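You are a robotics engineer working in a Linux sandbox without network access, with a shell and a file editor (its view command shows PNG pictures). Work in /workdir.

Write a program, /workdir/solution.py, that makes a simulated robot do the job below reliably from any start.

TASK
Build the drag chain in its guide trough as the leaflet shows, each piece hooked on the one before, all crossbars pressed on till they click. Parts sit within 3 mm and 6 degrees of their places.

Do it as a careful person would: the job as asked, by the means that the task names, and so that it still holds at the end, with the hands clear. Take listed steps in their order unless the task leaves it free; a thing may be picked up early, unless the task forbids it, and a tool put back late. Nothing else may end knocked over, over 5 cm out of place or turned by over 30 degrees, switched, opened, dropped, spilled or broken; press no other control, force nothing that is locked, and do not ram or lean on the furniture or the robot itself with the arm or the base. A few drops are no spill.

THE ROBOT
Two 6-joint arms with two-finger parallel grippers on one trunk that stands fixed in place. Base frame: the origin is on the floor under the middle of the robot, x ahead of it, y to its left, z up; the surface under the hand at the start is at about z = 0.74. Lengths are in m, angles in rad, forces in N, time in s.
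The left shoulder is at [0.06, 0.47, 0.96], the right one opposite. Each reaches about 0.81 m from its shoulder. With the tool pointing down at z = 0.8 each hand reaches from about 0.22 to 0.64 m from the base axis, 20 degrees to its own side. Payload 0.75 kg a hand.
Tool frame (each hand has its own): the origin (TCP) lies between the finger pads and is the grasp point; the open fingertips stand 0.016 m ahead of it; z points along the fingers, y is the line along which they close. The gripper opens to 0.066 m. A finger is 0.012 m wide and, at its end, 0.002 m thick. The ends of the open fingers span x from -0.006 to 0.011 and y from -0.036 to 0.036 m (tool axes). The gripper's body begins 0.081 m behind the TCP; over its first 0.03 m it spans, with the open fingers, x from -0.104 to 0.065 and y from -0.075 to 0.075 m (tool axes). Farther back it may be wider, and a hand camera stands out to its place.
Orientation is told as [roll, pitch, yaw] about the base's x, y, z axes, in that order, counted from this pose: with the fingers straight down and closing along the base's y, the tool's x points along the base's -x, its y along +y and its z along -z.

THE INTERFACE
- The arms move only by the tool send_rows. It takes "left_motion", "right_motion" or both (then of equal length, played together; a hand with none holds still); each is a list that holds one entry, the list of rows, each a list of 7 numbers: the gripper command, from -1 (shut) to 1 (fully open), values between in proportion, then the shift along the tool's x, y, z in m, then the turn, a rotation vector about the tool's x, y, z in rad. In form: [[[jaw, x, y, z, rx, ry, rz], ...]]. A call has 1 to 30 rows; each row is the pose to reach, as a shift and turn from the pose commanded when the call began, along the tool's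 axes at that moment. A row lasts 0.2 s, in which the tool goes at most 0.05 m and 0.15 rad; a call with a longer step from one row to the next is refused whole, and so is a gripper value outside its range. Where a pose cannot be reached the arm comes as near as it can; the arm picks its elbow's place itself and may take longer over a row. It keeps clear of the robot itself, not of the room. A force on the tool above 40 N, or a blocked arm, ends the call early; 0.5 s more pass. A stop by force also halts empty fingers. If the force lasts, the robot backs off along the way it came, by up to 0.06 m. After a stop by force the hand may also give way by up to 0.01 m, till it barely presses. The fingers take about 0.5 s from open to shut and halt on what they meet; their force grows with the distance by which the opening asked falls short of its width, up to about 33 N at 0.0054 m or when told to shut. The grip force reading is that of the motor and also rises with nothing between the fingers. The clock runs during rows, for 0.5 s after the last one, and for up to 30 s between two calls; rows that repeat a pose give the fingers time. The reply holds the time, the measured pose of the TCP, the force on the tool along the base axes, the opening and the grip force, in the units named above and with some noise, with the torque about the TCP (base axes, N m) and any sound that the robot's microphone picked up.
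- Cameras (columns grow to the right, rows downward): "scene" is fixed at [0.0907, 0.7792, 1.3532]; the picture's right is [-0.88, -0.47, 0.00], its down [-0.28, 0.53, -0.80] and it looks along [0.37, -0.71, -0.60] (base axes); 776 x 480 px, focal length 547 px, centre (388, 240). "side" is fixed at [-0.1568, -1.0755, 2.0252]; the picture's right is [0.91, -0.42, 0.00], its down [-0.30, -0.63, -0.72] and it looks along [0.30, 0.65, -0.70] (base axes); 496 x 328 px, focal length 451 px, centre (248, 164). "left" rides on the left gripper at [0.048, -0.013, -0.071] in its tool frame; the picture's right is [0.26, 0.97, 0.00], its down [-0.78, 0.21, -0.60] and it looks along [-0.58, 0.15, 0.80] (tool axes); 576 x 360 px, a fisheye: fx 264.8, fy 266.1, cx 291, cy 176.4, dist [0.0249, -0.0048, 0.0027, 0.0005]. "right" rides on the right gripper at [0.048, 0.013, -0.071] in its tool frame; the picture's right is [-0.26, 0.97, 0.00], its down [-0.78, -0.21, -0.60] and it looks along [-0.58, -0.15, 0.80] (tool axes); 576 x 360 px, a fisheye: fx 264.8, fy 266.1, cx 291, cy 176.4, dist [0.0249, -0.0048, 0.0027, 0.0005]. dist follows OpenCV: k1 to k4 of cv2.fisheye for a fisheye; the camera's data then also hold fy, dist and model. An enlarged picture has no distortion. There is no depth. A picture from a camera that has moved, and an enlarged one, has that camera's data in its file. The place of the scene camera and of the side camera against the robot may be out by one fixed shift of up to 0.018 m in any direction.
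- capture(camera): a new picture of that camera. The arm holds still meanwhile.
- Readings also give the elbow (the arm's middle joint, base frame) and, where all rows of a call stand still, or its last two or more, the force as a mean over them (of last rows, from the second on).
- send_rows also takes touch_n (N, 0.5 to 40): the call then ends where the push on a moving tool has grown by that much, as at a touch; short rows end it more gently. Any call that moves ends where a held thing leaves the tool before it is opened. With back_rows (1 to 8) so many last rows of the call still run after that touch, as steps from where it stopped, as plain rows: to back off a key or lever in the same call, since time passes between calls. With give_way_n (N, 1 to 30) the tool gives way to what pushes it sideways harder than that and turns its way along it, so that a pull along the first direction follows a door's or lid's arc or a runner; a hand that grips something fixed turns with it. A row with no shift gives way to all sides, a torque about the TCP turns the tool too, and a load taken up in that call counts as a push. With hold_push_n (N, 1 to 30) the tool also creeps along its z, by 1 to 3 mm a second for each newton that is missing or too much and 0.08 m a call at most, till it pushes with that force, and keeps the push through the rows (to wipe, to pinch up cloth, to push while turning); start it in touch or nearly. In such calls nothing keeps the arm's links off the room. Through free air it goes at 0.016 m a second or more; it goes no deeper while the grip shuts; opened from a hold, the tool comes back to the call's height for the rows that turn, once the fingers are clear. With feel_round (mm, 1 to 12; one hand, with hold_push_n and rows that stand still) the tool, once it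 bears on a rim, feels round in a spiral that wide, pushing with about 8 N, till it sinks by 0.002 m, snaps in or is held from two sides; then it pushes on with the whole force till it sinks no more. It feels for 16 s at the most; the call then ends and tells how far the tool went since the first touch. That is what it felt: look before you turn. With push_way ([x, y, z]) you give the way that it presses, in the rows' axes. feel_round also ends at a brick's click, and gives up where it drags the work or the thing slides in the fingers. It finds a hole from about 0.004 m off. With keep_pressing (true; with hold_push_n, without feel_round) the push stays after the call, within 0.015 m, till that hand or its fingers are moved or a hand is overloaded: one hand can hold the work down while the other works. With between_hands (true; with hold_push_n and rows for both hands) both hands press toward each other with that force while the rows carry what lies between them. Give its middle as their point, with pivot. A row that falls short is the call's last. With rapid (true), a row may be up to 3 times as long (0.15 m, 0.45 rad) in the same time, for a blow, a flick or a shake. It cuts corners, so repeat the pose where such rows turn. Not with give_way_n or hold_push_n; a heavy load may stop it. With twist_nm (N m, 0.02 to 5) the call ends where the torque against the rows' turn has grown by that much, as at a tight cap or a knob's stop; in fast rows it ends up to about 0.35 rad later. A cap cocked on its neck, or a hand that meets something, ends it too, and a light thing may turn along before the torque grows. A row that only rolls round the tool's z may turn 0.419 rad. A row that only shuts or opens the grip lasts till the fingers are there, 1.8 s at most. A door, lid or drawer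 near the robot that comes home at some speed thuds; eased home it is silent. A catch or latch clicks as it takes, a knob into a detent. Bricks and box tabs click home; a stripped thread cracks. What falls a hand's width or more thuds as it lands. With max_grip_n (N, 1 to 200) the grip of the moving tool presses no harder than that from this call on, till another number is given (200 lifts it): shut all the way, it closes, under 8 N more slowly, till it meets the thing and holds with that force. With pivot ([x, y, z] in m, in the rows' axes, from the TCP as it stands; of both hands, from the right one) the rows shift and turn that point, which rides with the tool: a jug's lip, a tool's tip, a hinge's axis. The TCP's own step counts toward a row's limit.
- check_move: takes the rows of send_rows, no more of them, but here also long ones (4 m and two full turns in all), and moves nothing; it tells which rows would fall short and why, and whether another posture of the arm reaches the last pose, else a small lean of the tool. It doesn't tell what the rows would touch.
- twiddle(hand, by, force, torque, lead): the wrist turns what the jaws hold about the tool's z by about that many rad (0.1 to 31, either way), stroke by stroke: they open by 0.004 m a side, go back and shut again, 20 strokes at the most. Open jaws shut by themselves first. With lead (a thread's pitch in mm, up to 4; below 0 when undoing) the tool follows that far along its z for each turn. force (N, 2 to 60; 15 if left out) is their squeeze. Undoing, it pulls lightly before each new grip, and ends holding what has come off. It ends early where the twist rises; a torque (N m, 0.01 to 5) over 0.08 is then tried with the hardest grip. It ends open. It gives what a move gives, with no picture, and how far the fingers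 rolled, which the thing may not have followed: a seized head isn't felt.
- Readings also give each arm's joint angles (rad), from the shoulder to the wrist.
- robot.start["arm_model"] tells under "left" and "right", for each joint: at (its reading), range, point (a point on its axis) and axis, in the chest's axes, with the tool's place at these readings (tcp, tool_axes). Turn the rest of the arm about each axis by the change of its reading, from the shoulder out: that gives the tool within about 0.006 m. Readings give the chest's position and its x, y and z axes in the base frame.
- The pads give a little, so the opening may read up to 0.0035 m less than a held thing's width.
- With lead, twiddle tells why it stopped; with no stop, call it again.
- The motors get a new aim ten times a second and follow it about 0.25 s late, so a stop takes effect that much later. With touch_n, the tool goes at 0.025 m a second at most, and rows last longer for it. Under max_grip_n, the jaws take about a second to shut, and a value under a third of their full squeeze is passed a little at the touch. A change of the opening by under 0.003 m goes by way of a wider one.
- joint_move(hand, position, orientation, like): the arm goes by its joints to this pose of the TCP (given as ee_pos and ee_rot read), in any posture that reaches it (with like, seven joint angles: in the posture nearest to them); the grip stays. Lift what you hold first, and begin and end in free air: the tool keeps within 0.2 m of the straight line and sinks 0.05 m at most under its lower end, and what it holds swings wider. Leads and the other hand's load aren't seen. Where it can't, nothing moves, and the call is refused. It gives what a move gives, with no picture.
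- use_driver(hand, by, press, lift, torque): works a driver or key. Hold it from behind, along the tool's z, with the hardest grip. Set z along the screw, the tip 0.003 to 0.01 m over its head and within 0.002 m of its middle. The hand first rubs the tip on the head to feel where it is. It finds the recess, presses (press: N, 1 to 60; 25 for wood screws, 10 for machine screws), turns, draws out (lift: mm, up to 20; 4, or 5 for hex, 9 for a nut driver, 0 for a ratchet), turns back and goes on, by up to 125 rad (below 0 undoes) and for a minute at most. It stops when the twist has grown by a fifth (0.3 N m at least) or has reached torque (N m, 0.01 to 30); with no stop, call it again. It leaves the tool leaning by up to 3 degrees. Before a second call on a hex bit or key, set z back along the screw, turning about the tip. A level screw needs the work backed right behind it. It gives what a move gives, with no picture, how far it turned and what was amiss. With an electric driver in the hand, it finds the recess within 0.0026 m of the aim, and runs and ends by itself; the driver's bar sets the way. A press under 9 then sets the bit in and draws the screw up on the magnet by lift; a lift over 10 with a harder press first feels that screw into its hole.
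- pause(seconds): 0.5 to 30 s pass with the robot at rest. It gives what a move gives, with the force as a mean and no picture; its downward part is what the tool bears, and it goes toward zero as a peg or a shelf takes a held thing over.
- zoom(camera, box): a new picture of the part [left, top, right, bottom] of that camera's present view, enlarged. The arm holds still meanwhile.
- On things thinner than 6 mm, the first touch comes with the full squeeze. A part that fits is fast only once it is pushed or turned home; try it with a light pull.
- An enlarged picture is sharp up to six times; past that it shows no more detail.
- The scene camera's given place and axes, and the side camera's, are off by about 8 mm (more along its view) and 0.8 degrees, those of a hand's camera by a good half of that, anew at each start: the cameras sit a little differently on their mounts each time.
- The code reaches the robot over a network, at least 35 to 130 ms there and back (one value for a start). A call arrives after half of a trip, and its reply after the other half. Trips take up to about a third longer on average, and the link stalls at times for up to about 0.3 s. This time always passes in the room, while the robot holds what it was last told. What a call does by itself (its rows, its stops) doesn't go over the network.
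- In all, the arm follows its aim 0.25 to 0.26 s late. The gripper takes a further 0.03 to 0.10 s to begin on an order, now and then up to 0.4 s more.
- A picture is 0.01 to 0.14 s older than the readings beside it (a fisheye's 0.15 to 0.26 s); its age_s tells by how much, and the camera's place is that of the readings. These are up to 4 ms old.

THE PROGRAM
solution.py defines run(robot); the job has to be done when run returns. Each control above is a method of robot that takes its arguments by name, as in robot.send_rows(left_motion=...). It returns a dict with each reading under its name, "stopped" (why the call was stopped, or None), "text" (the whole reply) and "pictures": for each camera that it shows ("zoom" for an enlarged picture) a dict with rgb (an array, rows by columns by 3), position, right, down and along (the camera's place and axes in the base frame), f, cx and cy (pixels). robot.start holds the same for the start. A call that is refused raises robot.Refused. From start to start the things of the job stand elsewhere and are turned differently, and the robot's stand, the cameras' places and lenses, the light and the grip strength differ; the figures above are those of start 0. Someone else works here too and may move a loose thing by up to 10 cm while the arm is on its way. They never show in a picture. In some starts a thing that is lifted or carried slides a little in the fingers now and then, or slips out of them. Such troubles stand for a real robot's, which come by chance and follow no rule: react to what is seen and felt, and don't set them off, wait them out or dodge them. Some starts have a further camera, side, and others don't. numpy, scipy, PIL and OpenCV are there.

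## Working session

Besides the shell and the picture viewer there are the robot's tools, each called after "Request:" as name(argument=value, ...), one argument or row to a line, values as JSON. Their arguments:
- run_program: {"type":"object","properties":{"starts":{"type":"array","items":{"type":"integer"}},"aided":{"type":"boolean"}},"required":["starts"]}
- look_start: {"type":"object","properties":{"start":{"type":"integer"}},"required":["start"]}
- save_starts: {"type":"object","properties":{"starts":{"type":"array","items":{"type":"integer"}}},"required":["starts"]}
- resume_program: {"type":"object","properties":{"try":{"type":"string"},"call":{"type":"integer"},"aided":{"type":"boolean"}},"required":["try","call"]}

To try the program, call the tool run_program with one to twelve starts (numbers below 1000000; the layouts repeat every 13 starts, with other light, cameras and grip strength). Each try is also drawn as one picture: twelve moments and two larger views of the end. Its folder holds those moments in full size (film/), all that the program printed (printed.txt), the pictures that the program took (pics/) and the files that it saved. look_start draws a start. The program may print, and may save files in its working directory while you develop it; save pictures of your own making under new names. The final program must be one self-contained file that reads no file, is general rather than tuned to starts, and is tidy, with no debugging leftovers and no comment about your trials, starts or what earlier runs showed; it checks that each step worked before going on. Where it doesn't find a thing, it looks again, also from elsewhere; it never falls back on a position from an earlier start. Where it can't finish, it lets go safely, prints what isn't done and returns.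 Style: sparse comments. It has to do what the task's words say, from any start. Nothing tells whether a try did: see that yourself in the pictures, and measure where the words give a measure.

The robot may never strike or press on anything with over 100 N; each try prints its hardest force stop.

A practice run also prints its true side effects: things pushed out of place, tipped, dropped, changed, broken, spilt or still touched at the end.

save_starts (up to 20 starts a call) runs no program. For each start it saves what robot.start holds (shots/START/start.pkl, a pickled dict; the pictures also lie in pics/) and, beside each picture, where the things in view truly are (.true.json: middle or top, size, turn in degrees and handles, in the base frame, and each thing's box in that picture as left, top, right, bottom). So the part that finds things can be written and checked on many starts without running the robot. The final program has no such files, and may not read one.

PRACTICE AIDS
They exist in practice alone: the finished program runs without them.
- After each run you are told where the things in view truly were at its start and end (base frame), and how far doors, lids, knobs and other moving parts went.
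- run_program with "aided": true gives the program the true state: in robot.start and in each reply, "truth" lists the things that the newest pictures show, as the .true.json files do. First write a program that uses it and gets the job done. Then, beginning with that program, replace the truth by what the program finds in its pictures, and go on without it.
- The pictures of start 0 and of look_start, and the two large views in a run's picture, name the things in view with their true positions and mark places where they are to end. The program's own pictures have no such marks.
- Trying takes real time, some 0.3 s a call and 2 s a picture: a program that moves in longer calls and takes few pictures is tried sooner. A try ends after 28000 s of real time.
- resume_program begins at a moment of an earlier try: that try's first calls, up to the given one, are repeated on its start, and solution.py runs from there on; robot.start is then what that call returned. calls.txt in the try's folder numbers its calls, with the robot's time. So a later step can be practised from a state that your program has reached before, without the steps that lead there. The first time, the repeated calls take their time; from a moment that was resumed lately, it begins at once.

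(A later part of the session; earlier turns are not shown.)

Request:
run_program(
  starts=[201,202,203,204,205,206,207,208,209,210],
)

```text
start 201: the program ran to its end; ended at 914 s after 616 calls; force stops 0; side effects: none; picture: runs/027_start201/film.png
truly, at the start (base frame, m): blue anchor bracket middle [0.532, -0.024, 0.767], turned -87.0 degrees; orange end bracket middle [0.559, -0.118, 0.767], turned -175.0 degrees; loose chain link middle [0.301, 0.152, 0.767], turned 159.0 degrees; loose chain link middle [0.425, 0.2, 0.767], turned -95.0 degrees; loose chain link middle [0.557, 0.233, 0.767], turned -27.0 degrees; loose chain link middle [0.301, -0.458, 0.767], turned -7.0 degrees; loose chain link middle [0.282, -0.29, 0.767], turned -82.0 degrees; loose chain link middle [0.587, -0.438, 0.764], turned -8.0 degrees; white crossbar middle [0.42, 0.28, 0.755], turned -124.0 degrees; white crossbar middle [0.501, 0.065, 0.76], turned -12.0 degrees; white crossbar middle [0.316, -0.002, 0.76], turned -25.0 degrees; white crossbar middle [0.509, -0.364, 0.76], turned -11.0 degrees; white crossbar middle [0.376, -0.235, 0.76], turned -176.0 degrees; white crossbar middle [0.37, -0.468, 0.76], turned 10.0 degrees; guide trough middle [0.432, -0.115, 0.76], turned -90.0 degrees; chain kit board middle [0.42, -0.115, 0.745], turned -90.0 degrees
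truly, at the end (base frame, m): blue anchor bracket middle [0.431, 0.059, 0.773], turned -90.0 degrees; orange end bracket middle [0.433, -0.293, 0.773], turned -90.0 degrees; loose chain link middle [0.431, 0.008, 0.773], turned -90.0 degrees; loose chain link middle [0.433, -0.242, 0.773], turned -90.0 degrees; loose chain link middle [0.432, -0.193, 0.773], turned -90.0 degrees; loose chain link middle [0.431, -0.042, 0.773], turned -90.0 degrees; loose chain link middle [0.432, -0.143, 0.773], turned -90.0 degrees; loose chain link middle [0.432, -0.092, 0.773], turned -90.0 degrees; white crossbar middle [0.431, 0.008, 0.782], turned 90.0 degrees; white crossbar middle [0.433, -0.242, 0.782], turned -90.0 degrees; white crossbar middle [0.431, -0.042, 0.782], turned -90.0 degrees; white crossbar middle [0.432, -0.092, 0.782], turned 90.0 degrees; white crossbar middle [0.432, -0.193, 0.782], turned 90.0 degrees; white crossbar middle [0.432, -0.143, 0.782], turned 90.0 degrees; green wiping cloth middle [0.408, 0.468, 0.759], its own corners [[0.383, 0.537, 0.741], [0.32, 0.457, 0.759], [0.358, 0.43, 0.759], [0.471, 0.55, 0.741]], 28% lying open; yellow wiping cloth middle [0.642, 0.464, 0.756], its own corners [[0.552, 0.446, 0.752], [0.587, 0.372, 0.741], [0.685, 0.382, 0.742], [0.669, 0.564, 0.741]], 36% lying open
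The chain is built and every crossbar has clicked.

start 202: the program ran to its end; ended at 1033 s after 647 calls; force stops 0; side effects: none; picture: runs/027_start202/film.png
truly, at the start (base frame, m): blue anchor bracket middle [0.591, 0.23, 0.767], turned -113.0 degrees; orange end bracket middle [0.595, -0.016, 0.767], turned -134.0 degrees; loose chain link middle [0.377, 0.431, 0.766], turned 119.0 degrees; loose chain link middle [0.464, 0.393, 0.767], turned -90.0 degrees; loose chain link middle [0.546, 0.43, 0.766], turned 75.0 degrees; loose chain link middle [0.334, -0.255, 0.767], turned 44.0 degrees; loose chain link middle [0.451, -0.363, 0.765], turned -103.0 degrees; loose chain link middle [0.599, -0.369, 0.764], turned -6.0 degrees; white crossbar middle [0.346, -0.034, 0.76], turned -100.0 degrees; white crossbar middle [0.32, 0.103, 0.755], turned -80.0 degrees; white crossbar middle [0.367, 0.233, 0.76], turned -15.0 degrees; white crossbar middle [0.419, -0.153, 0.76], turned -19.0 degrees; white crossbar middle [0.599, -0.161, 0.76], turned -136.0 degrees; white crossbar middle [0.321, 0.215, 0.76], turned -3.0 degrees; guide trough middle [0.482, 0.035, 0.76], turned -90.0 degrees; chain kit board middle [0.47, 0.035, 0.745], turned -90.0 degrees
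truly, at the end (base frame, m): blue anchor bracket middle [0.482, 0.208, 0.773], turned -90.0 degrees; orange end bracket middle [0.481, -0.144, 0.773], turned -90.0 degrees; loose chain link middle [0.482, 0.058, 0.773], turned -90.0 degrees; loose chain link middle [0.482, 0.107, 0.773], turned -90.0 degrees; loose chain link middle [0.482, 0.157, 0.773], turned -90.0 degrees; loose chain link middle [0.482, 0.007, 0.773], turned -90.0 degrees; loose chain link middle [0.481, -0.043, 0.773], turned -90.0 degrees; loose chain link middle [0.481, -0.093, 0.773], turned -90.0 degrees; white crossbar middle [0.482, 0.058, 0.782], turned -90.0 degrees; white crossbar middle [0.482, 0.107, 0.782], turned 90.0 degrees; white crossbar middle [0.482, 0.157, 0.782], turned 90.0 degrees; white crossbar middle [0.482, 0.007, 0.782], turned -90.0 degrees; white crossbar middle [0.481, -0.093, 0.782], turned -90.0 degrees; white crossbar middle [0.481, -0.043, 0.782], turned 90.0 degrees; green wiping cloth middle [0.458, 0.618, 0.759], its own corners [[0.433, 0.687, 0.741], [0.37, 0.607, 0.759], [0.408, 0.58, 0.759], [0.521, 0.7, 0.741]], 28% lying open; short black tube middle [0.589, -0.58, 0.802], turned -90.0 degrees
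The chain is built and every crossbar has clicked.

start 203: the program ran to its end; ended at 1055 s after 678 calls; force stops 0; side effects: none; picture: runs/027_start203/film.png
truly, at the start (base frame, m): blue anchor bracket middle [0.328, 0.158, 0.767], turned 96.0 degrees; orange end bracket middle [0.611, -0.174, 0.767], turned 77.0 degrees; loose chain link middle [0.596, 0.126, 0.767], turned -19.0 degrees; loose chain link middle [0.58, -0.022, 0.767], turned -32.0 degrees; loose chain link middle [0.639, 0.24, 0.764], turned -163.0 degrees; loose chain link middle [0.363, -0.444, 0.767], turned -78.0 degrees; loose chain link middle [0.521, -0.449, 0.767], turned 156.0 degrees; loose chain link middle [0.656, -0.372, 0.76], turned -23.0 degrees; white crossbar middle [0.395, 0.33, 0.755], turned -67.0 degrees; white crossbar middle [0.537, 0.225, 0.76], turned -165.0 degrees; white crossbar middle [0.4, 0.116, 0.76], turned 0.0 degrees; white crossbar middle [0.402, -0.232, 0.76], turned -115.0 degrees; white crossbar middle [0.492, -0.349, 0.76], turned -161.0 degrees; white crossbar middle [0.355, -0.289, 0.76], turned -116.0 degrees; guide trough middle [0.482, -0.065, 0.76], turned -90.0 degrees; chain kit board middle [0.47, -0.065, 0.745], turned -90.0 degrees
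truly, at the end (base frame, m): blue anchor bracket middle [0.482, 0.108, 0.773], turned -90.0 degrees; orange end bracket middle [0.482, -0.243, 0.773], turned -90.0 degrees; loose chain link middle [0.482, 0.006, 0.773], turned -90.0 degrees; loose chain link middle [0.482, 0.056, 0.773], turned -90.0 degrees; loose chain link middle [0.482, -0.192, 0.773], turned -90.0 degrees; loose chain link middle [0.482, -0.043, 0.773], turned -90.0 degrees; loose chain link middle [0.482, -0.093, 0.773], turned -90.0 degrees; loose chain link middle [0.482, -0.143, 0.773], turned -90.0 degrees; white crossbar middle [0.482, 0.056, 0.782], turned -90.0 degrees; white crossbar middle [0.482, -0.192, 0.782], turned 90.0 degrees; white crossbar middle [0.482, 0.006, 0.782], turned 90.0 degrees; white crossbar middle [0.482, -0.093, 0.782], turned 90.0 degrees; white crossbar middle [0.482, -0.043, 0.782], turned 90.0 degrees; white crossbar middle [0.482, -0.143, 0.782], turned 90.0 degrees; green wiping cloth middle [0.458, 0.518, 0.759], its own corners [[0.433, 0.587, 0.741], [0.37, 0.507, 0.759], [0.408, 0.48, 0.759], [0.521, 0.6, 0.741]], 28% lying open; short black tube middle [0.589, -0.68, 0.802], turned -90.0 degrees
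The chain is built and every crossbar has clicked.

start 204: the program ran to its end; ended at 884 s after 610 calls; force stops 0; side effects: none; picture: runs/027_start204/film.png
truly, at the start (base frame, m): blue anchor bracket middle [0.583, 0.098, 0.767], turned 122.0 degrees; orange end bracket middle [0.591, -0.141, 0.767], turned -57.0 degrees; loose chain link middle [0.376, 0.451, 0.763], turned -43.0 degrees; loose chain link middle [0.477, 0.388, 0.767], turned -91.0 degrees; loose chain link middle [0.577, 0.281, 0.767], turned -114.0 degrees; loose chain link middle [0.329, -0.213, 0.767], turned -82.0 degrees; loose chain link middle [0.665, -0.308, 0.757], turned -90.0 degrees; loose chain link middle [0.467, -0.33, 0.767], turned 56.0 degrees; white crossbar middle [0.306, 0.172, 0.755], turned 27.0 degrees; white crossbar middle [0.305, 0.289, 0.75], turned 11.0 degrees; white crossbar middle [0.368, -0.128, 0.76], turned -150.0 degrees; white crossbar middle [0.375, 0.11, 0.76], turned 98.0 degrees; white crossbar middle [0.298, -0.051, 0.747], turned -163.0 degrees; white crossbar middle [0.296, 0.044, 0.75], turned 166.0 degrees; guide trough middle [0.482, 0.035, 0.76], turned -90.0 degrees; chain kit board middle [0.47, 0.035, 0.745], turned -90.0 degrees
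truly, at the end (base frame, m): blue anchor bracket middle [0.481, 0.208, 0.773], turned -90.0 degrees; orange end bracket middle [0.482, -0.144, 0.773], turned -90.0 degrees; loose chain link middle [0.482, 0.056, 0.773], turned -90.0 degrees; loose chain link middle [0.481, 0.157, 0.773], turned -90.0 degrees; loose chain link middle [0.481, 0.106, 0.773], turned -90.0 degrees; loose chain link middle [0.482, -0.044, 0.773], turned -90.0 degrees; loose chain link middle [0.481, -0.093, 0.773], turned -90.0 degrees; loose chain link middle [0.482, 0.006, 0.773], turned -90.0 degrees; white crossbar middle [0.482, 0.056, 0.782], turned -90.0 degrees; white crossbar middle [0.482, 0.006, 0.782], turned -90.0 degrees; white crossbar middle [0.482, -0.044, 0.782], turned -90.0 degrees; white crossbar middle [0.481, 0.157, 0.782], turned -89.0 degrees; white crossbar middle [0.481, -0.093, 0.782], turned 90.0 degrees; white crossbar middle [0.481, 0.106, 0.782], turned -90.0 degrees; green wiping cloth middle [0.458, 0.618, 0.759], its own corners [[0.433, 0.687, 0.741], [0.37, 0.607, 0.759], [0.408, 0.58, 0.759], [0.521, 0.7, 0.741]], 28% lying open; short black tube middle [0.589, -0.58, 0.802], turned -90.0 degrees
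The chain is built and every crossbar has clicked.

start 205: the program ran to its end; ended at 1119 s after 714 calls; force stops 0; side effects: none; picture: runs/027_start205/film.png
truly, at the start (base frame, m): blue anchor bracket middle [0.591, 0.21, 0.767], turned -173.0 degrees; orange end bracket middle [0.633, 0.0, 0.765], turned 85.0 degrees; loose chain link middle [0.582, 0.313, 0.767], turned -11.0 degrees; loose chain link middle [0.386, 0.234, 0.767], turned 8.0 degrees; loose chain link middle [0.543, 0.436, 0.765], turned -60.0 degrees; loose chain link middle [0.381, -0.233, 0.767], turned 64.0 degrees; loose chain link middle [0.583, -0.163, 0.767], turned -81.0 degrees; loose chain link middle [0.48, -0.366, 0.764], turned 90.0 degrees; white crossbar middle [0.627, 0.136, 0.755], turned -68.0 degrees; white crossbar middle [0.318, 0.341, 0.76], turned -162.0 degrees; white crossbar middle [0.396, -0.091, 0.76], turned 129.0 degrees; white crossbar middle [0.381, -0.026, 0.76], turned -87.0 degrees; white crossbar middle [0.315, -0.374, 0.747], turned 74.0 degrees; white crossbar middle [0.315, -0.231, 0.757], turned -163.0 degrees; guide trough middle [0.482, 0.035, 0.76], turned -90.0 degrees; chain kit board middle [0.47, 0.035, 0.745], turned -90.0 degrees
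truly, at the end (base frame, m): blue anchor bracket middle [0.482, 0.208, 0.773], turned -90.0 degrees; orange end bracket middle [0.481, -0.143, 0.773], turned -90.0 degrees; loose chain link middle [0.481, 0.156, 0.773], turned -90.0 degrees; loose chain link middle [0.481, 0.056, 0.773], turned -90.0 degrees; loose chain link middle [0.481, 0.106, 0.773], turned -90.0 degrees; loose chain link middle [0.481, -0.043, 0.773], turned -90.0 degrees; loose chain link middle [0.481, -0.093, 0.773], turned -90.0 degrees; loose chain link middle [0.481, 0.006, 0.773], turned -90.0 degrees; white crossbar middle [0.481, -0.043, 0.782], turned -90.0 degrees; white crossbar middle [0.481, 0.156, 0.782], turned 90.0 degrees; white crossbar middle [0.481, 0.056, 0.782], turned -90.0 degrees; white crossbar middle [0.481, 0.106, 0.782], turned -90.0 degrees; white crossbar middle [0.481, 0.006, 0.782], turned 90.0 degrees; white crossbar middle [0.481, -0.093, 0.782], turned 90.0 degrees; green wiping cloth middle [0.458, 0.618, 0.759], its own corners [[0.433, 0.687, 0.741], [0.37, 0.607, 0.759], [0.408, 0.58, 0.759], [0.521, 0.7, 0.741]], 28% lying open; short black tube middle [0.589, -0.58, 0.802], turned -90.0 degrees
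The chain is built and every crossbar has clicked.

start 206: the program ran to its end; ended at 927 s after 608 calls; force stops 0; side effects: none; picture: runs/027_start206/film.png
truly, at the start (base frame, m): blue anchor bracket middle [0.566, -0.048, 0.767], turned 90.0 degrees; orange end bracket middle [0.57, -0.167, 0.767], turned 81.0 degrees; loose chain link middle [0.344, 0.264, 0.767], turned 24.0 degrees; loose chain link middle [0.615, 0.165, 0.767], turned 37.0 degrees; loose chain link middle [0.539, 0.296, 0.763], turned 174.0 degrees; loose chain link middle [0.337, -0.419, 0.767], turned 30.0 degrees; loose chain link middle [0.494, -0.396, 0.767], turned 9.0 degrees; loose chain link middle [0.615, -0.44, 0.767], turned 43.0 degrees; white crossbar middle [0.327, -0.032, 0.76], turned -123.0 degrees; white crossbar middle [0.308, 0.054, 0.755], turned 56.0 degrees; white crossbar middle [0.327, -0.285, 0.76], turned -67.0 degrees; white crossbar middle [0.636, -0.318, 0.755], turned 35.0 degrees; white crossbar middle [0.4, -0.274, 0.76], turned 82.0 degrees; white crossbar middle [0.55, -0.323, 0.76], turned 29.0 degrees; guide trough middle [0.482, -0.115, 0.76], turned -90.0 degrees; chain kit board middle [0.47, -0.115, 0.745], turned -90.0 degrees
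truly, at the end (base frame, m): blue anchor bracket middle [0.482, 0.058, 0.773], turned -90.0 degrees; orange end bracket middle [0.484, -0.293, 0.773], turned -90.0 degrees; loose chain link middle [0.483, 0.006, 0.773], turned -90.0 degrees; loose chain link middle [0.483, -0.243, 0.773], turned -90.0 degrees; loose chain link middle [0.483, -0.193, 0.773], turned -89.0 degrees; loose chain link middle [0.482, -0.044, 0.773], turned -90.0 degrees; loose chain link middle [0.482, -0.094, 0.773], turned -90.0 degrees; loose chain link middle [0.482, -0.144, 0.773], turned -90.0 degrees; white crossbar middle [0.482, -0.094, 0.782], turned -90.0 degrees; white crossbar middle [0.483, 0.007, 0.782], turned -90.0 degrees; white crossbar middle [0.483, -0.193, 0.782], turned -90.0 degrees; white crossbar middle [0.483, -0.243, 0.782], turned 91.0 degrees; white crossbar middle [0.482, -0.044, 0.782], turned -90.0 degrees; white crossbar middle [0.482, -0.144, 0.782], turned -90.0 degrees; green wiping cloth middle [0.458, 0.468, 0.759], its own corners [[0.433, 0.537, 0.741], [0.37, 0.457, 0.759], [0.408, 0.43, 0.759], [0.521, 0.55, 0.741]], 28% lying open; yellow wiping cloth middle [0.692, 0.464, 0.756], its own corners [[0.602, 0.446, 0.752], [0.637, 0.372, 0.741], [0.735, 0.382, 0.742], [0.719, 0.564, 0.741]], 36% lying open
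The chain is built and every crossbar has clicked.

start 207: the program ran to its end; ended at 928 s after 612 calls; force stops 0; side effects: none; picture: runs/027_start207/film.png
truly, at the start (base frame, m): blue anchor bracket middle [0.58, -0.151, 0.767], turned 7.0 degrees; orange end bracket middle [0.606, -0.237, 0.767], turned -170.0 degrees; loose chain link middle [0.586, 0.099, 0.767], turned 87.0 degrees; loose chain link middle [0.483, 0.304, 0.767], turned 86.0 degrees; loose chain link middle [0.66, 0.254, 0.76], turned -58.0 degrees; loose chain link middle [0.435, -0.417, 0.767], turned -128.0 degrees; loose chain link middle [0.368, -0.271, 0.767], turned 134.0 degrees; loose chain link middle [0.639, -0.448, 0.764], turned 165.0 degrees; white crossbar middle [0.35, 0.301, 0.76], turned -179.0 degrees; white crossbar middle [0.391, 0.163, 0.76], turned -173.0 degrees; white crossbar middle [0.293, 0.114, 0.75], turned -174.0 degrees; white crossbar middle [0.384, -0.003, 0.76], turned 101.0 degrees; white crossbar middle [0.329, -0.136, 0.76], turned -132.0 degrees; white crossbar middle [0.314, -0.187, 0.755], turned -102.0 degrees; guide trough middle [0.482, -0.065, 0.76], turned -90.0 degrees; chain kit board middle [0.47, -0.065, 0.745], turned -90.0 degrees
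truly, at the end (base frame, m): blue anchor bracket middle [0.483, 0.11, 0.773], turned -90.0 degrees; orange end bracket middle [0.484, -0.242, 0.773], turned -90.0 degrees; loose chain link middle [0.484, -0.192, 0.773], turned -90.0 degrees; loose chain link middle [0.483, 0.058, 0.773], turned -90.0 degrees; loose chain link middle [0.484, -0.142, 0.773], turned -90.0 degrees; loose chain link middle [0.484, -0.092, 0.773], turned -90.0 degrees; loose chain link middle [0.483, -0.041, 0.773], turned -90.0 degrees; loose chain link middle [0.483, 0.009, 0.773], turned -90.0 degrees; white crossbar middle [0.483, 0.058, 0.782], turned 90.0 degrees; white crossbar middle [0.483, 0.009, 0.782], turned 90.0 degrees; white crossbar middle [0.484, -0.192, 0.782], turned 90.0 degrees; white crossbar middle [0.484, -0.142, 0.782], turned 91.0 degrees; white crossbar middle [0.484, -0.092, 0.782], turned 90.0 degrees; white crossbar middle [0.483, -0.041, 0.782], turned 91.0 degrees; green wiping cloth middle [0.458, 0.518, 0.759], its own corners [[0.433, 0.587, 0.741], [0.37, 0.507, 0.759], [0.408, 0.48, 0.759], [0.521, 0.6, 0.741]], 28% lying open; short black tube middle [0.589, -0.68, 0.802], turned -90.0 degrees
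The chain is built and every crossbar has clicked.

start 208: the program ran to its end; ended at 915 s after 625 calls; force stops 0; side effects: none; picture: runs/027_start208/film.png
truly, at the start (base frame, m): blue anchor bracket middle [0.542, 0.108, 0.767], turned -53.0 degrees; orange end bracket middle [0.544, -0.024, 0.767], turned -86.0 degrees; loose chain link middle [0.318, 0.312, 0.767], turned 50.0 degrees; loose chain link middle [0.448, 0.332, 0.767], turned -41.0 degrees; loose chain link middle [0.561, 0.397, 0.767], turned -126.0 degrees; loose chain link middle [0.309, -0.367, 0.764], turned -179.0 degrees; loose chain link middle [0.34, -0.186, 0.767], turned -176.0 degrees; loose chain link middle [0.467, -0.295, 0.767], turned 42.0 degrees; white crossbar middle [0.364, 0.193, 0.76], turned -164.0 degrees; white crossbar middle [0.362, 0.451, 0.75], turned -49.0 degrees; white crossbar middle [0.329, -0.088, 0.76], turned -98.0 degrees; white crossbar middle [0.274, 0.2, 0.76], turned -21.0 degrees; white crossbar middle [0.574, -0.189, 0.755], turned -93.0 degrees; white crossbar middle [0.607, -0.256, 0.747], turned -178.0 degrees; guide trough middle [0.432, 0.035, 0.76], turned -90.0 degrees; chain kit board middle [0.42, 0.035, 0.745], turned -90.0 degrees
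truly, at the end (base frame, m): blue anchor bracket middle [0.433, 0.208, 0.773], turned -90.0 degrees; orange end bracket middle [0.434, -0.143, 0.773], turned -90.0 degrees; loose chain link middle [0.433, 0.057, 0.773], turned -90.0 degrees; loose chain link middle [0.433, 0.157, 0.773], turned -90.0 degrees; loose chain link middle [0.433, 0.107, 0.773], turned -90.0 degrees; loose chain link middle [0.433, -0.093, 0.773], turned -90.0 degrees; loose chain link middle [0.433, -0.043, 0.773], turned -90.0 degrees; loose chain link middle [0.432, 0.007, 0.773], turned -90.0 degrees; white crossbar middle [0.433, 0.157, 0.782], turned 90.0 degrees; white crossbar middle [0.433, 0.107, 0.782], turned 90.0 degrees; white crossbar middle [0.432, 0.007, 0.782], turned -90.0 degrees; white crossbar middle [0.433, 0.057, 0.782], turned 90.0 degrees; white crossbar middle [0.433, -0.043, 0.782], turned -90.0 degrees; white crossbar middle [0.433, -0.093, 0.782], turned 90.0 degrees; green wiping cloth middle [0.408, 0.618, 0.759], its own corners [[0.383, 0.687, 0.741], [0.32, 0.607, 0.759], [0.358, 0.58, 0.759], [0.471, 0.7, 0.741]], 28% lying open; short black tube middle [0.539, -0.58, 0.802], turned -90.0 degrees
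The chain is built and every crossbar has clicked.

start 209: the program ran to its end; ended at 1145 s after 682 calls; force stops 0; side effects: none; picture: runs/027_start209/film.png
truly, at the start (base frame, m): blue anchor bracket middle [0.606, 0.098, 0.767], turned 9.0 degrees; orange end bracket middle [0.582, -0.055, 0.767], turned -92.0 degrees; loose chain link middle [0.338, 0.403, 0.767], turned -14.0 degrees; loose chain link middle [0.47, 0.329, 0.767], turned 14.0 degrees; loose chain link middle [0.617, 0.383, 0.767], turned -113.0 degrees; loose chain link middle [0.371, -0.219, 0.767], turned 143.0 degrees; loose chain link middle [0.559, -0.388, 0.762], turned 64.0 degrees; loose chain link middle [0.627, -0.268, 0.767], turned 164.0 degrees; white crossbar middle [0.383, 0.257, 0.76], turned 11.0 degrees; white crossbar middle [0.369, 0.193, 0.76], turned 59.0 degrees; white crossbar middle [0.559, 0.225, 0.76], turned -65.0 degrees; white crossbar middle [0.397, 0.11, 0.76], turned 61.0 degrees; white crossbar middle [0.625, -0.139, 0.755], turned -89.0 degrees; white crossbar middle [0.404, -0.132, 0.76], turned -54.0 degrees; guide trough middle [0.482, 0.035, 0.76], turned -90.0 degrees; chain kit board middle [0.47, 0.035, 0.745], turned -90.0 degrees
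truly, at the end (base frame, m): blue anchor bracket middle [0.481, 0.208, 0.773], turned -90.0 degrees; orange end bracket middle [0.481, -0.144, 0.773], turned -90.0 degrees; loose chain link middle [0.481, 0.106, 0.773], turned -90.0 degrees; loose chain link middle [0.481, 0.156, 0.773], turned -90.0 degrees; loose chain link middle [0.481, 0.056, 0.773], turned -90.0 degrees; loose chain link middle [0.481, -0.044, 0.773], turned -90.0 degrees; loose chain link middle [0.481, 0.006, 0.773], turned -90.0 degrees; loose chain link middle [0.481, -0.094, 0.773], turned -90.0 degrees; white crossbar middle [0.481, 0.156, 0.782], turned -90.0 degrees; white crossbar middle [0.481, 0.106, 0.782], turned -90.0 degrees; white crossbar middle [0.481, 0.006, 0.782], turned -90.0 degrees; white crossbar middle [0.481, 0.056, 0.782], turned -90.0 degrees; white crossbar middle [0.481, -0.094, 0.782], turned 90.0 degrees; white crossbar middle [0.481, -0.044, 0.782], turned 90.0 degrees; green wiping cloth middle [0.458, 0.618, 0.759], its own corners [[0.433, 0.687, 0.741], [0.37, 0.607, 0.759], [0.408, 0.58, 0.759], [0.521, 0.7, 0.741]], 28% lying open; short black tube middle [0.589, -0.58, 0.802], turned -90.0 degrees
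The chain is built and every crossbar has clicked.

start 210: the program ran to its end; ended at 1008 s after 686 calls; force stops 0; side effects: none; picture: runs/027_start210/film.png
truly, at the start (base frame, m): blue anchor bracket middle [0.632, 0.199, 0.765], turned 84.0 degrees; orange end bracket middle [0.601, -0.042, 0.767], turned -149.0 degrees; loose chain link middle [0.371, 0.479, 0.767], turned 113.0 degrees; loose chain link middle [0.477, 0.45, 0.767], turned -178.0 degrees; loose chain link middle [0.681, 0.377, 0.757], turned 144.0 degrees; loose chain link middle [0.649, -0.205, 0.762], turned -35.0 degrees; loose chain link middle [0.474, -0.2, 0.767], turned -156.0 degrees; loose chain link middle [0.578, -0.327, 0.763], turned 78.0 degrees; white crossbar middle [0.367, -0.11, 0.76], turned 146.0 degrees; white crossbar middle [0.307, 0.073, 0.75], turned 176.0 degrees; white crossbar middle [0.336, 0.302, 0.76], turned 40.0 degrees; white crossbar middle [0.365, 0.173, 0.76], turned -162.0 degrees; white crossbar middle [0.42, -0.076, 0.76], turned 163.0 degrees; white crossbar middle [0.351, -0.172, 0.76], turned 80.0 degrees; guide trough middle [0.482, 0.085, 0.76], turned -90.0 degrees; chain kit board middle [0.47, 0.085, 0.745], turned -90.0 degrees
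truly, at the end (base frame, m): blue anchor bracket middle [0.482, 0.258, 0.773], turned -89.0 degrees; orange end bracket middle [0.483, -0.094, 0.773], turned -90.0 degrees; loose chain link middle [0.482, 0.156, 0.773], turned -89.0 degrees; loose chain link middle [0.482, 0.206, 0.773], turned -89.0 degrees; loose chain link middle [0.483, 0.006, 0.773], turned -90.0 degrees; loose chain link middle [0.484, -0.044, 0.773], turned -90.0 degrees; loose chain link middle [0.482, 0.056, 0.773], turned -90.0 degrees; loose chain link middle [0.482, 0.106, 0.773], turned -89.0 degrees; white crossbar middle [0.484, -0.044, 0.782], turned -90.0 degrees; white crossbar middle [0.482, 0.106, 0.782], turned -89.0 degrees; white crossbar middle [0.482, 0.156, 0.782], turned -90.0 degrees; white crossbar middle [0.482, 0.206, 0.782], turned -89.0 degrees; white crossbar middle [0.483, 0.006, 0.782], turned 91.0 degrees; white crossbar middle [0.482, 0.056, 0.782], turned -90.0 degrees; short black tube middle [0.589, -0.53, 0.802], turned -90.0 degrees; green wiping cloth middle [0.458, 0.668, 0.759], its own corners [[0.433, 0.737, 0.741], [0.37, 0.657, 0.759], [0.408, 0.63, 0.759], [0.521, 0.75, 0.741]], 28% lying open
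The chain is built and every crossbar has clicked.
```

```bash
cd /workdir && for d in runs/027_*; do echo "$d: $(grep -vE '^[0-9]+ [0-9.]+ s (send_rows|zoom)$' $d/calls.txt | cut -c1-110 | tr '\n' ';')"; done; cmp solution.py runs/027_start209/solution.py && echo same; cat runs/027_start209/printed.txt
```

```text
runs/027_start201: 
runs/027_start202: 
runs/027_start203: 
runs/027_start204: 
runs/027_start205: 
runs/027_start206: 
runs/027_start207: 
runs/027_start208: 
runs/027_start209: 
runs/027_start210: 
same
The chain is built and every crossbar has clicked.
```

View /workdir/runs/027_start209/film.png

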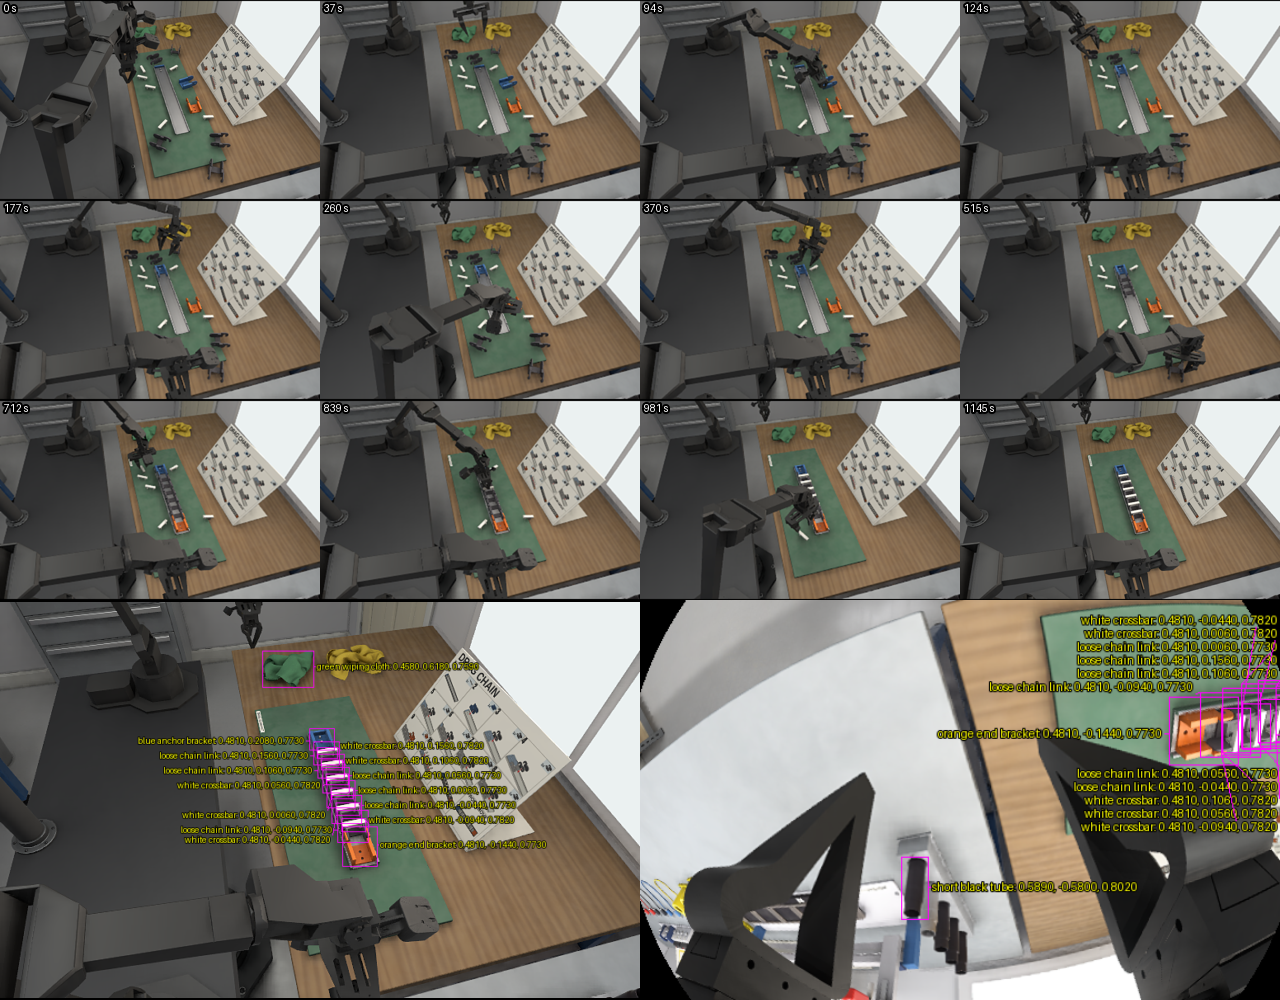

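```bash
cd /workdir && ls runs/027_start209; cat > dev/t_slips.py <<'E'
import glob,json,os,sys,numpy as np,cv2
tiles=[]
for d in sorted(glob.glob(f'/workdir/runs/{sys.argv[1]}_*')):
    fs=sorted(glob.glob(d+'/pics/*_zoom.json'),key=lambda f:int(os.path.basename(f).split('_')[0]))
    J=[json.load(open(f)) for f in fs]
    dist=np.array([(j['position'][2]-0.75)/-j['along'][2] for j in J])
    calls=[l.split() for l in open(d+'/calls.txt')]; z=[i for i,c in enumerate(calls) if c[-1]=='zoom']
    t=np.array([float(c[1]) for c in calls])
    out=[]
    for i in range(17,len(J)):
        if dist[i]>0.215 and dist[i-1]<0.215:
            out.append((i,int(calls[z[i]][0]),z[i]-z[i-1]-1,round(dist[i-1],2),round(dist[i],2)))
    print(d[-3:],len(J),[o[1:3] for o in out])
E
python3 dev/t_slips.py 026 | cut -c1-260
```

```text
calls.txt
film
film.png
pics
printed.txt
solution.py
184 186 [(55, 1), (106, 1), (139, 2), (160, 2), (200, 3), (247, 2), (258, 1), (298, 1), (449, 2), (480, 2), (532, 3), (548, 3), (633, 2), (646, 1), (768, 3), (772, 1), (778, 2), (793, 1)]
191 152 [(64, 1), (95, 1), (108, 3), (122, 2), (142, 2), (277, 2), (361, 2), (393, 2), (432, 2), (586, 2), (618, 1), (630, 1)]
193 137 [(214, 2), (260, 3), (271, 2), (329, 1), (494, 1), (594, 1)]
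194 144 [(45, 5), (320, 2), (342, 1), (354, 1), (373, 2), (508, 2), (571, 3), (634, 2), (664, 1), (680, 2)]
195 148 [(109, 2), (156, 1), (168, 2), (224, 1), (236, 1), (256, 1), (290, 1), (326, 2), (358, 1), (389, 2), (459, 3), (495, 1), (507, 2), (527, 17), (541, 2), (565, 2), (590, 1), (638, 2), (655, 9), (663, 1)]
196 122 [(80, 1), (101, 1), (112, 1), (307, 1), (343, 2), (504, 1), (531, 1), (552, 11), (559, 1)]
197 179 [(100, 3), (114, 2), (199, 1), (342, 1), (400, 2), (430, 2), (511, 3), (620, 2), (629, 6), (662, 2), (775, 3), (785, 2), (802, 1), (807, 2), (821, 8)]
198 132 [(56, 1), (84, 2), (97, 2), (392, 1), (425, 1), (458, 1), (589, 1), (620, 1)]
199 133 [(55, 1), (79, 2), (93, 1), (126, 2), (302, 2), (311, 6), (332, 2), (346, 1), (371, 2), (382, 1), (419, 2), (474, 3), (483, 6), (539, 1), (567, 2), (588, 1)]
200 133 [(48, 1), (62, 2), (168, 1), (235, 2), (297, 2), (487, 1), (554, 2), (600, 2), (604, 1)]
```

```bash
cd /workdir && cat > dev/t_slips.py <<'E'
import glob,json,os,sys,numpy as np,cv2
tiles=[]
for d in sorted(glob.glob(f'/workdir/runs/{sys.argv[1]}_*')):
    fs=sorted(glob.glob(d+'/pics/*_zoom.json'),key=lambda f:int(os.path.basename(f).split('_')[0]))
    J=[json.load(open(f)) for f in fs]
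    far=np.array([j['position'][2]>0.965 and j['along'][2]<-0.87 for j in J])
    calls=[l.split() for l in open(d+'/calls.txt')]; z=[i for i,c in enumerate(calls) if c[-1]=='zoom']
    t=np.array([float(c[1]) for c in calls])
    out=[]
    for i in range(17,len(J)):
        dur=np.diff(t[z[i-1]:z[i]])
        if far[i] and 3<=len(dur) and (np.abs(dur[1:-1]-1.8)<0.21).any() and not (np.abs(dur[-2:]-2.0)<0.06)[-1]:
            out.append((int(calls[z[i]][0]),len(dur)))
            im=np.vstack([cv2.resize(cv2.imread(fs[k][:-5]+'.png'),(150,150)) for k in (i-1,i)])
            cv2.putText(im,f'{d[-3:]}:{out[-1][0]}',(2,14),0,0.5,(0,255,255),1); tiles.append(im)
    print(d[-3:],out)
while len(tiles)%8: tiles.append(0*tiles[0])
cv2.imwrite('/workdir/pics/m0.png',np.vstack([np.hstack(tiles[i:i+8]) for i in range(0,len(tiles),8)]))
E
python3 dev/t_slips.py 026 | cut -c1-160; python3 dev/t_slips.py 027 | cut -c1-160
```

```text
184 [(200, 3), (532, 3)]
191 [(108, 3)]
193 []
194 []
195 [(655, 9)]
196 []
197 [(100, 3), (821, 8)]
198 []
199 []
200 []
201 []
202 [(600, 15)]
203 [(208, 3)]
204 []
205 [(478, 3)]
206 []
207 []
208 [(321, 3), (497, 3)]
209 [(72, 3), (88, 3), (147, 3), (650, 15), (674, 11)]
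210 []
```

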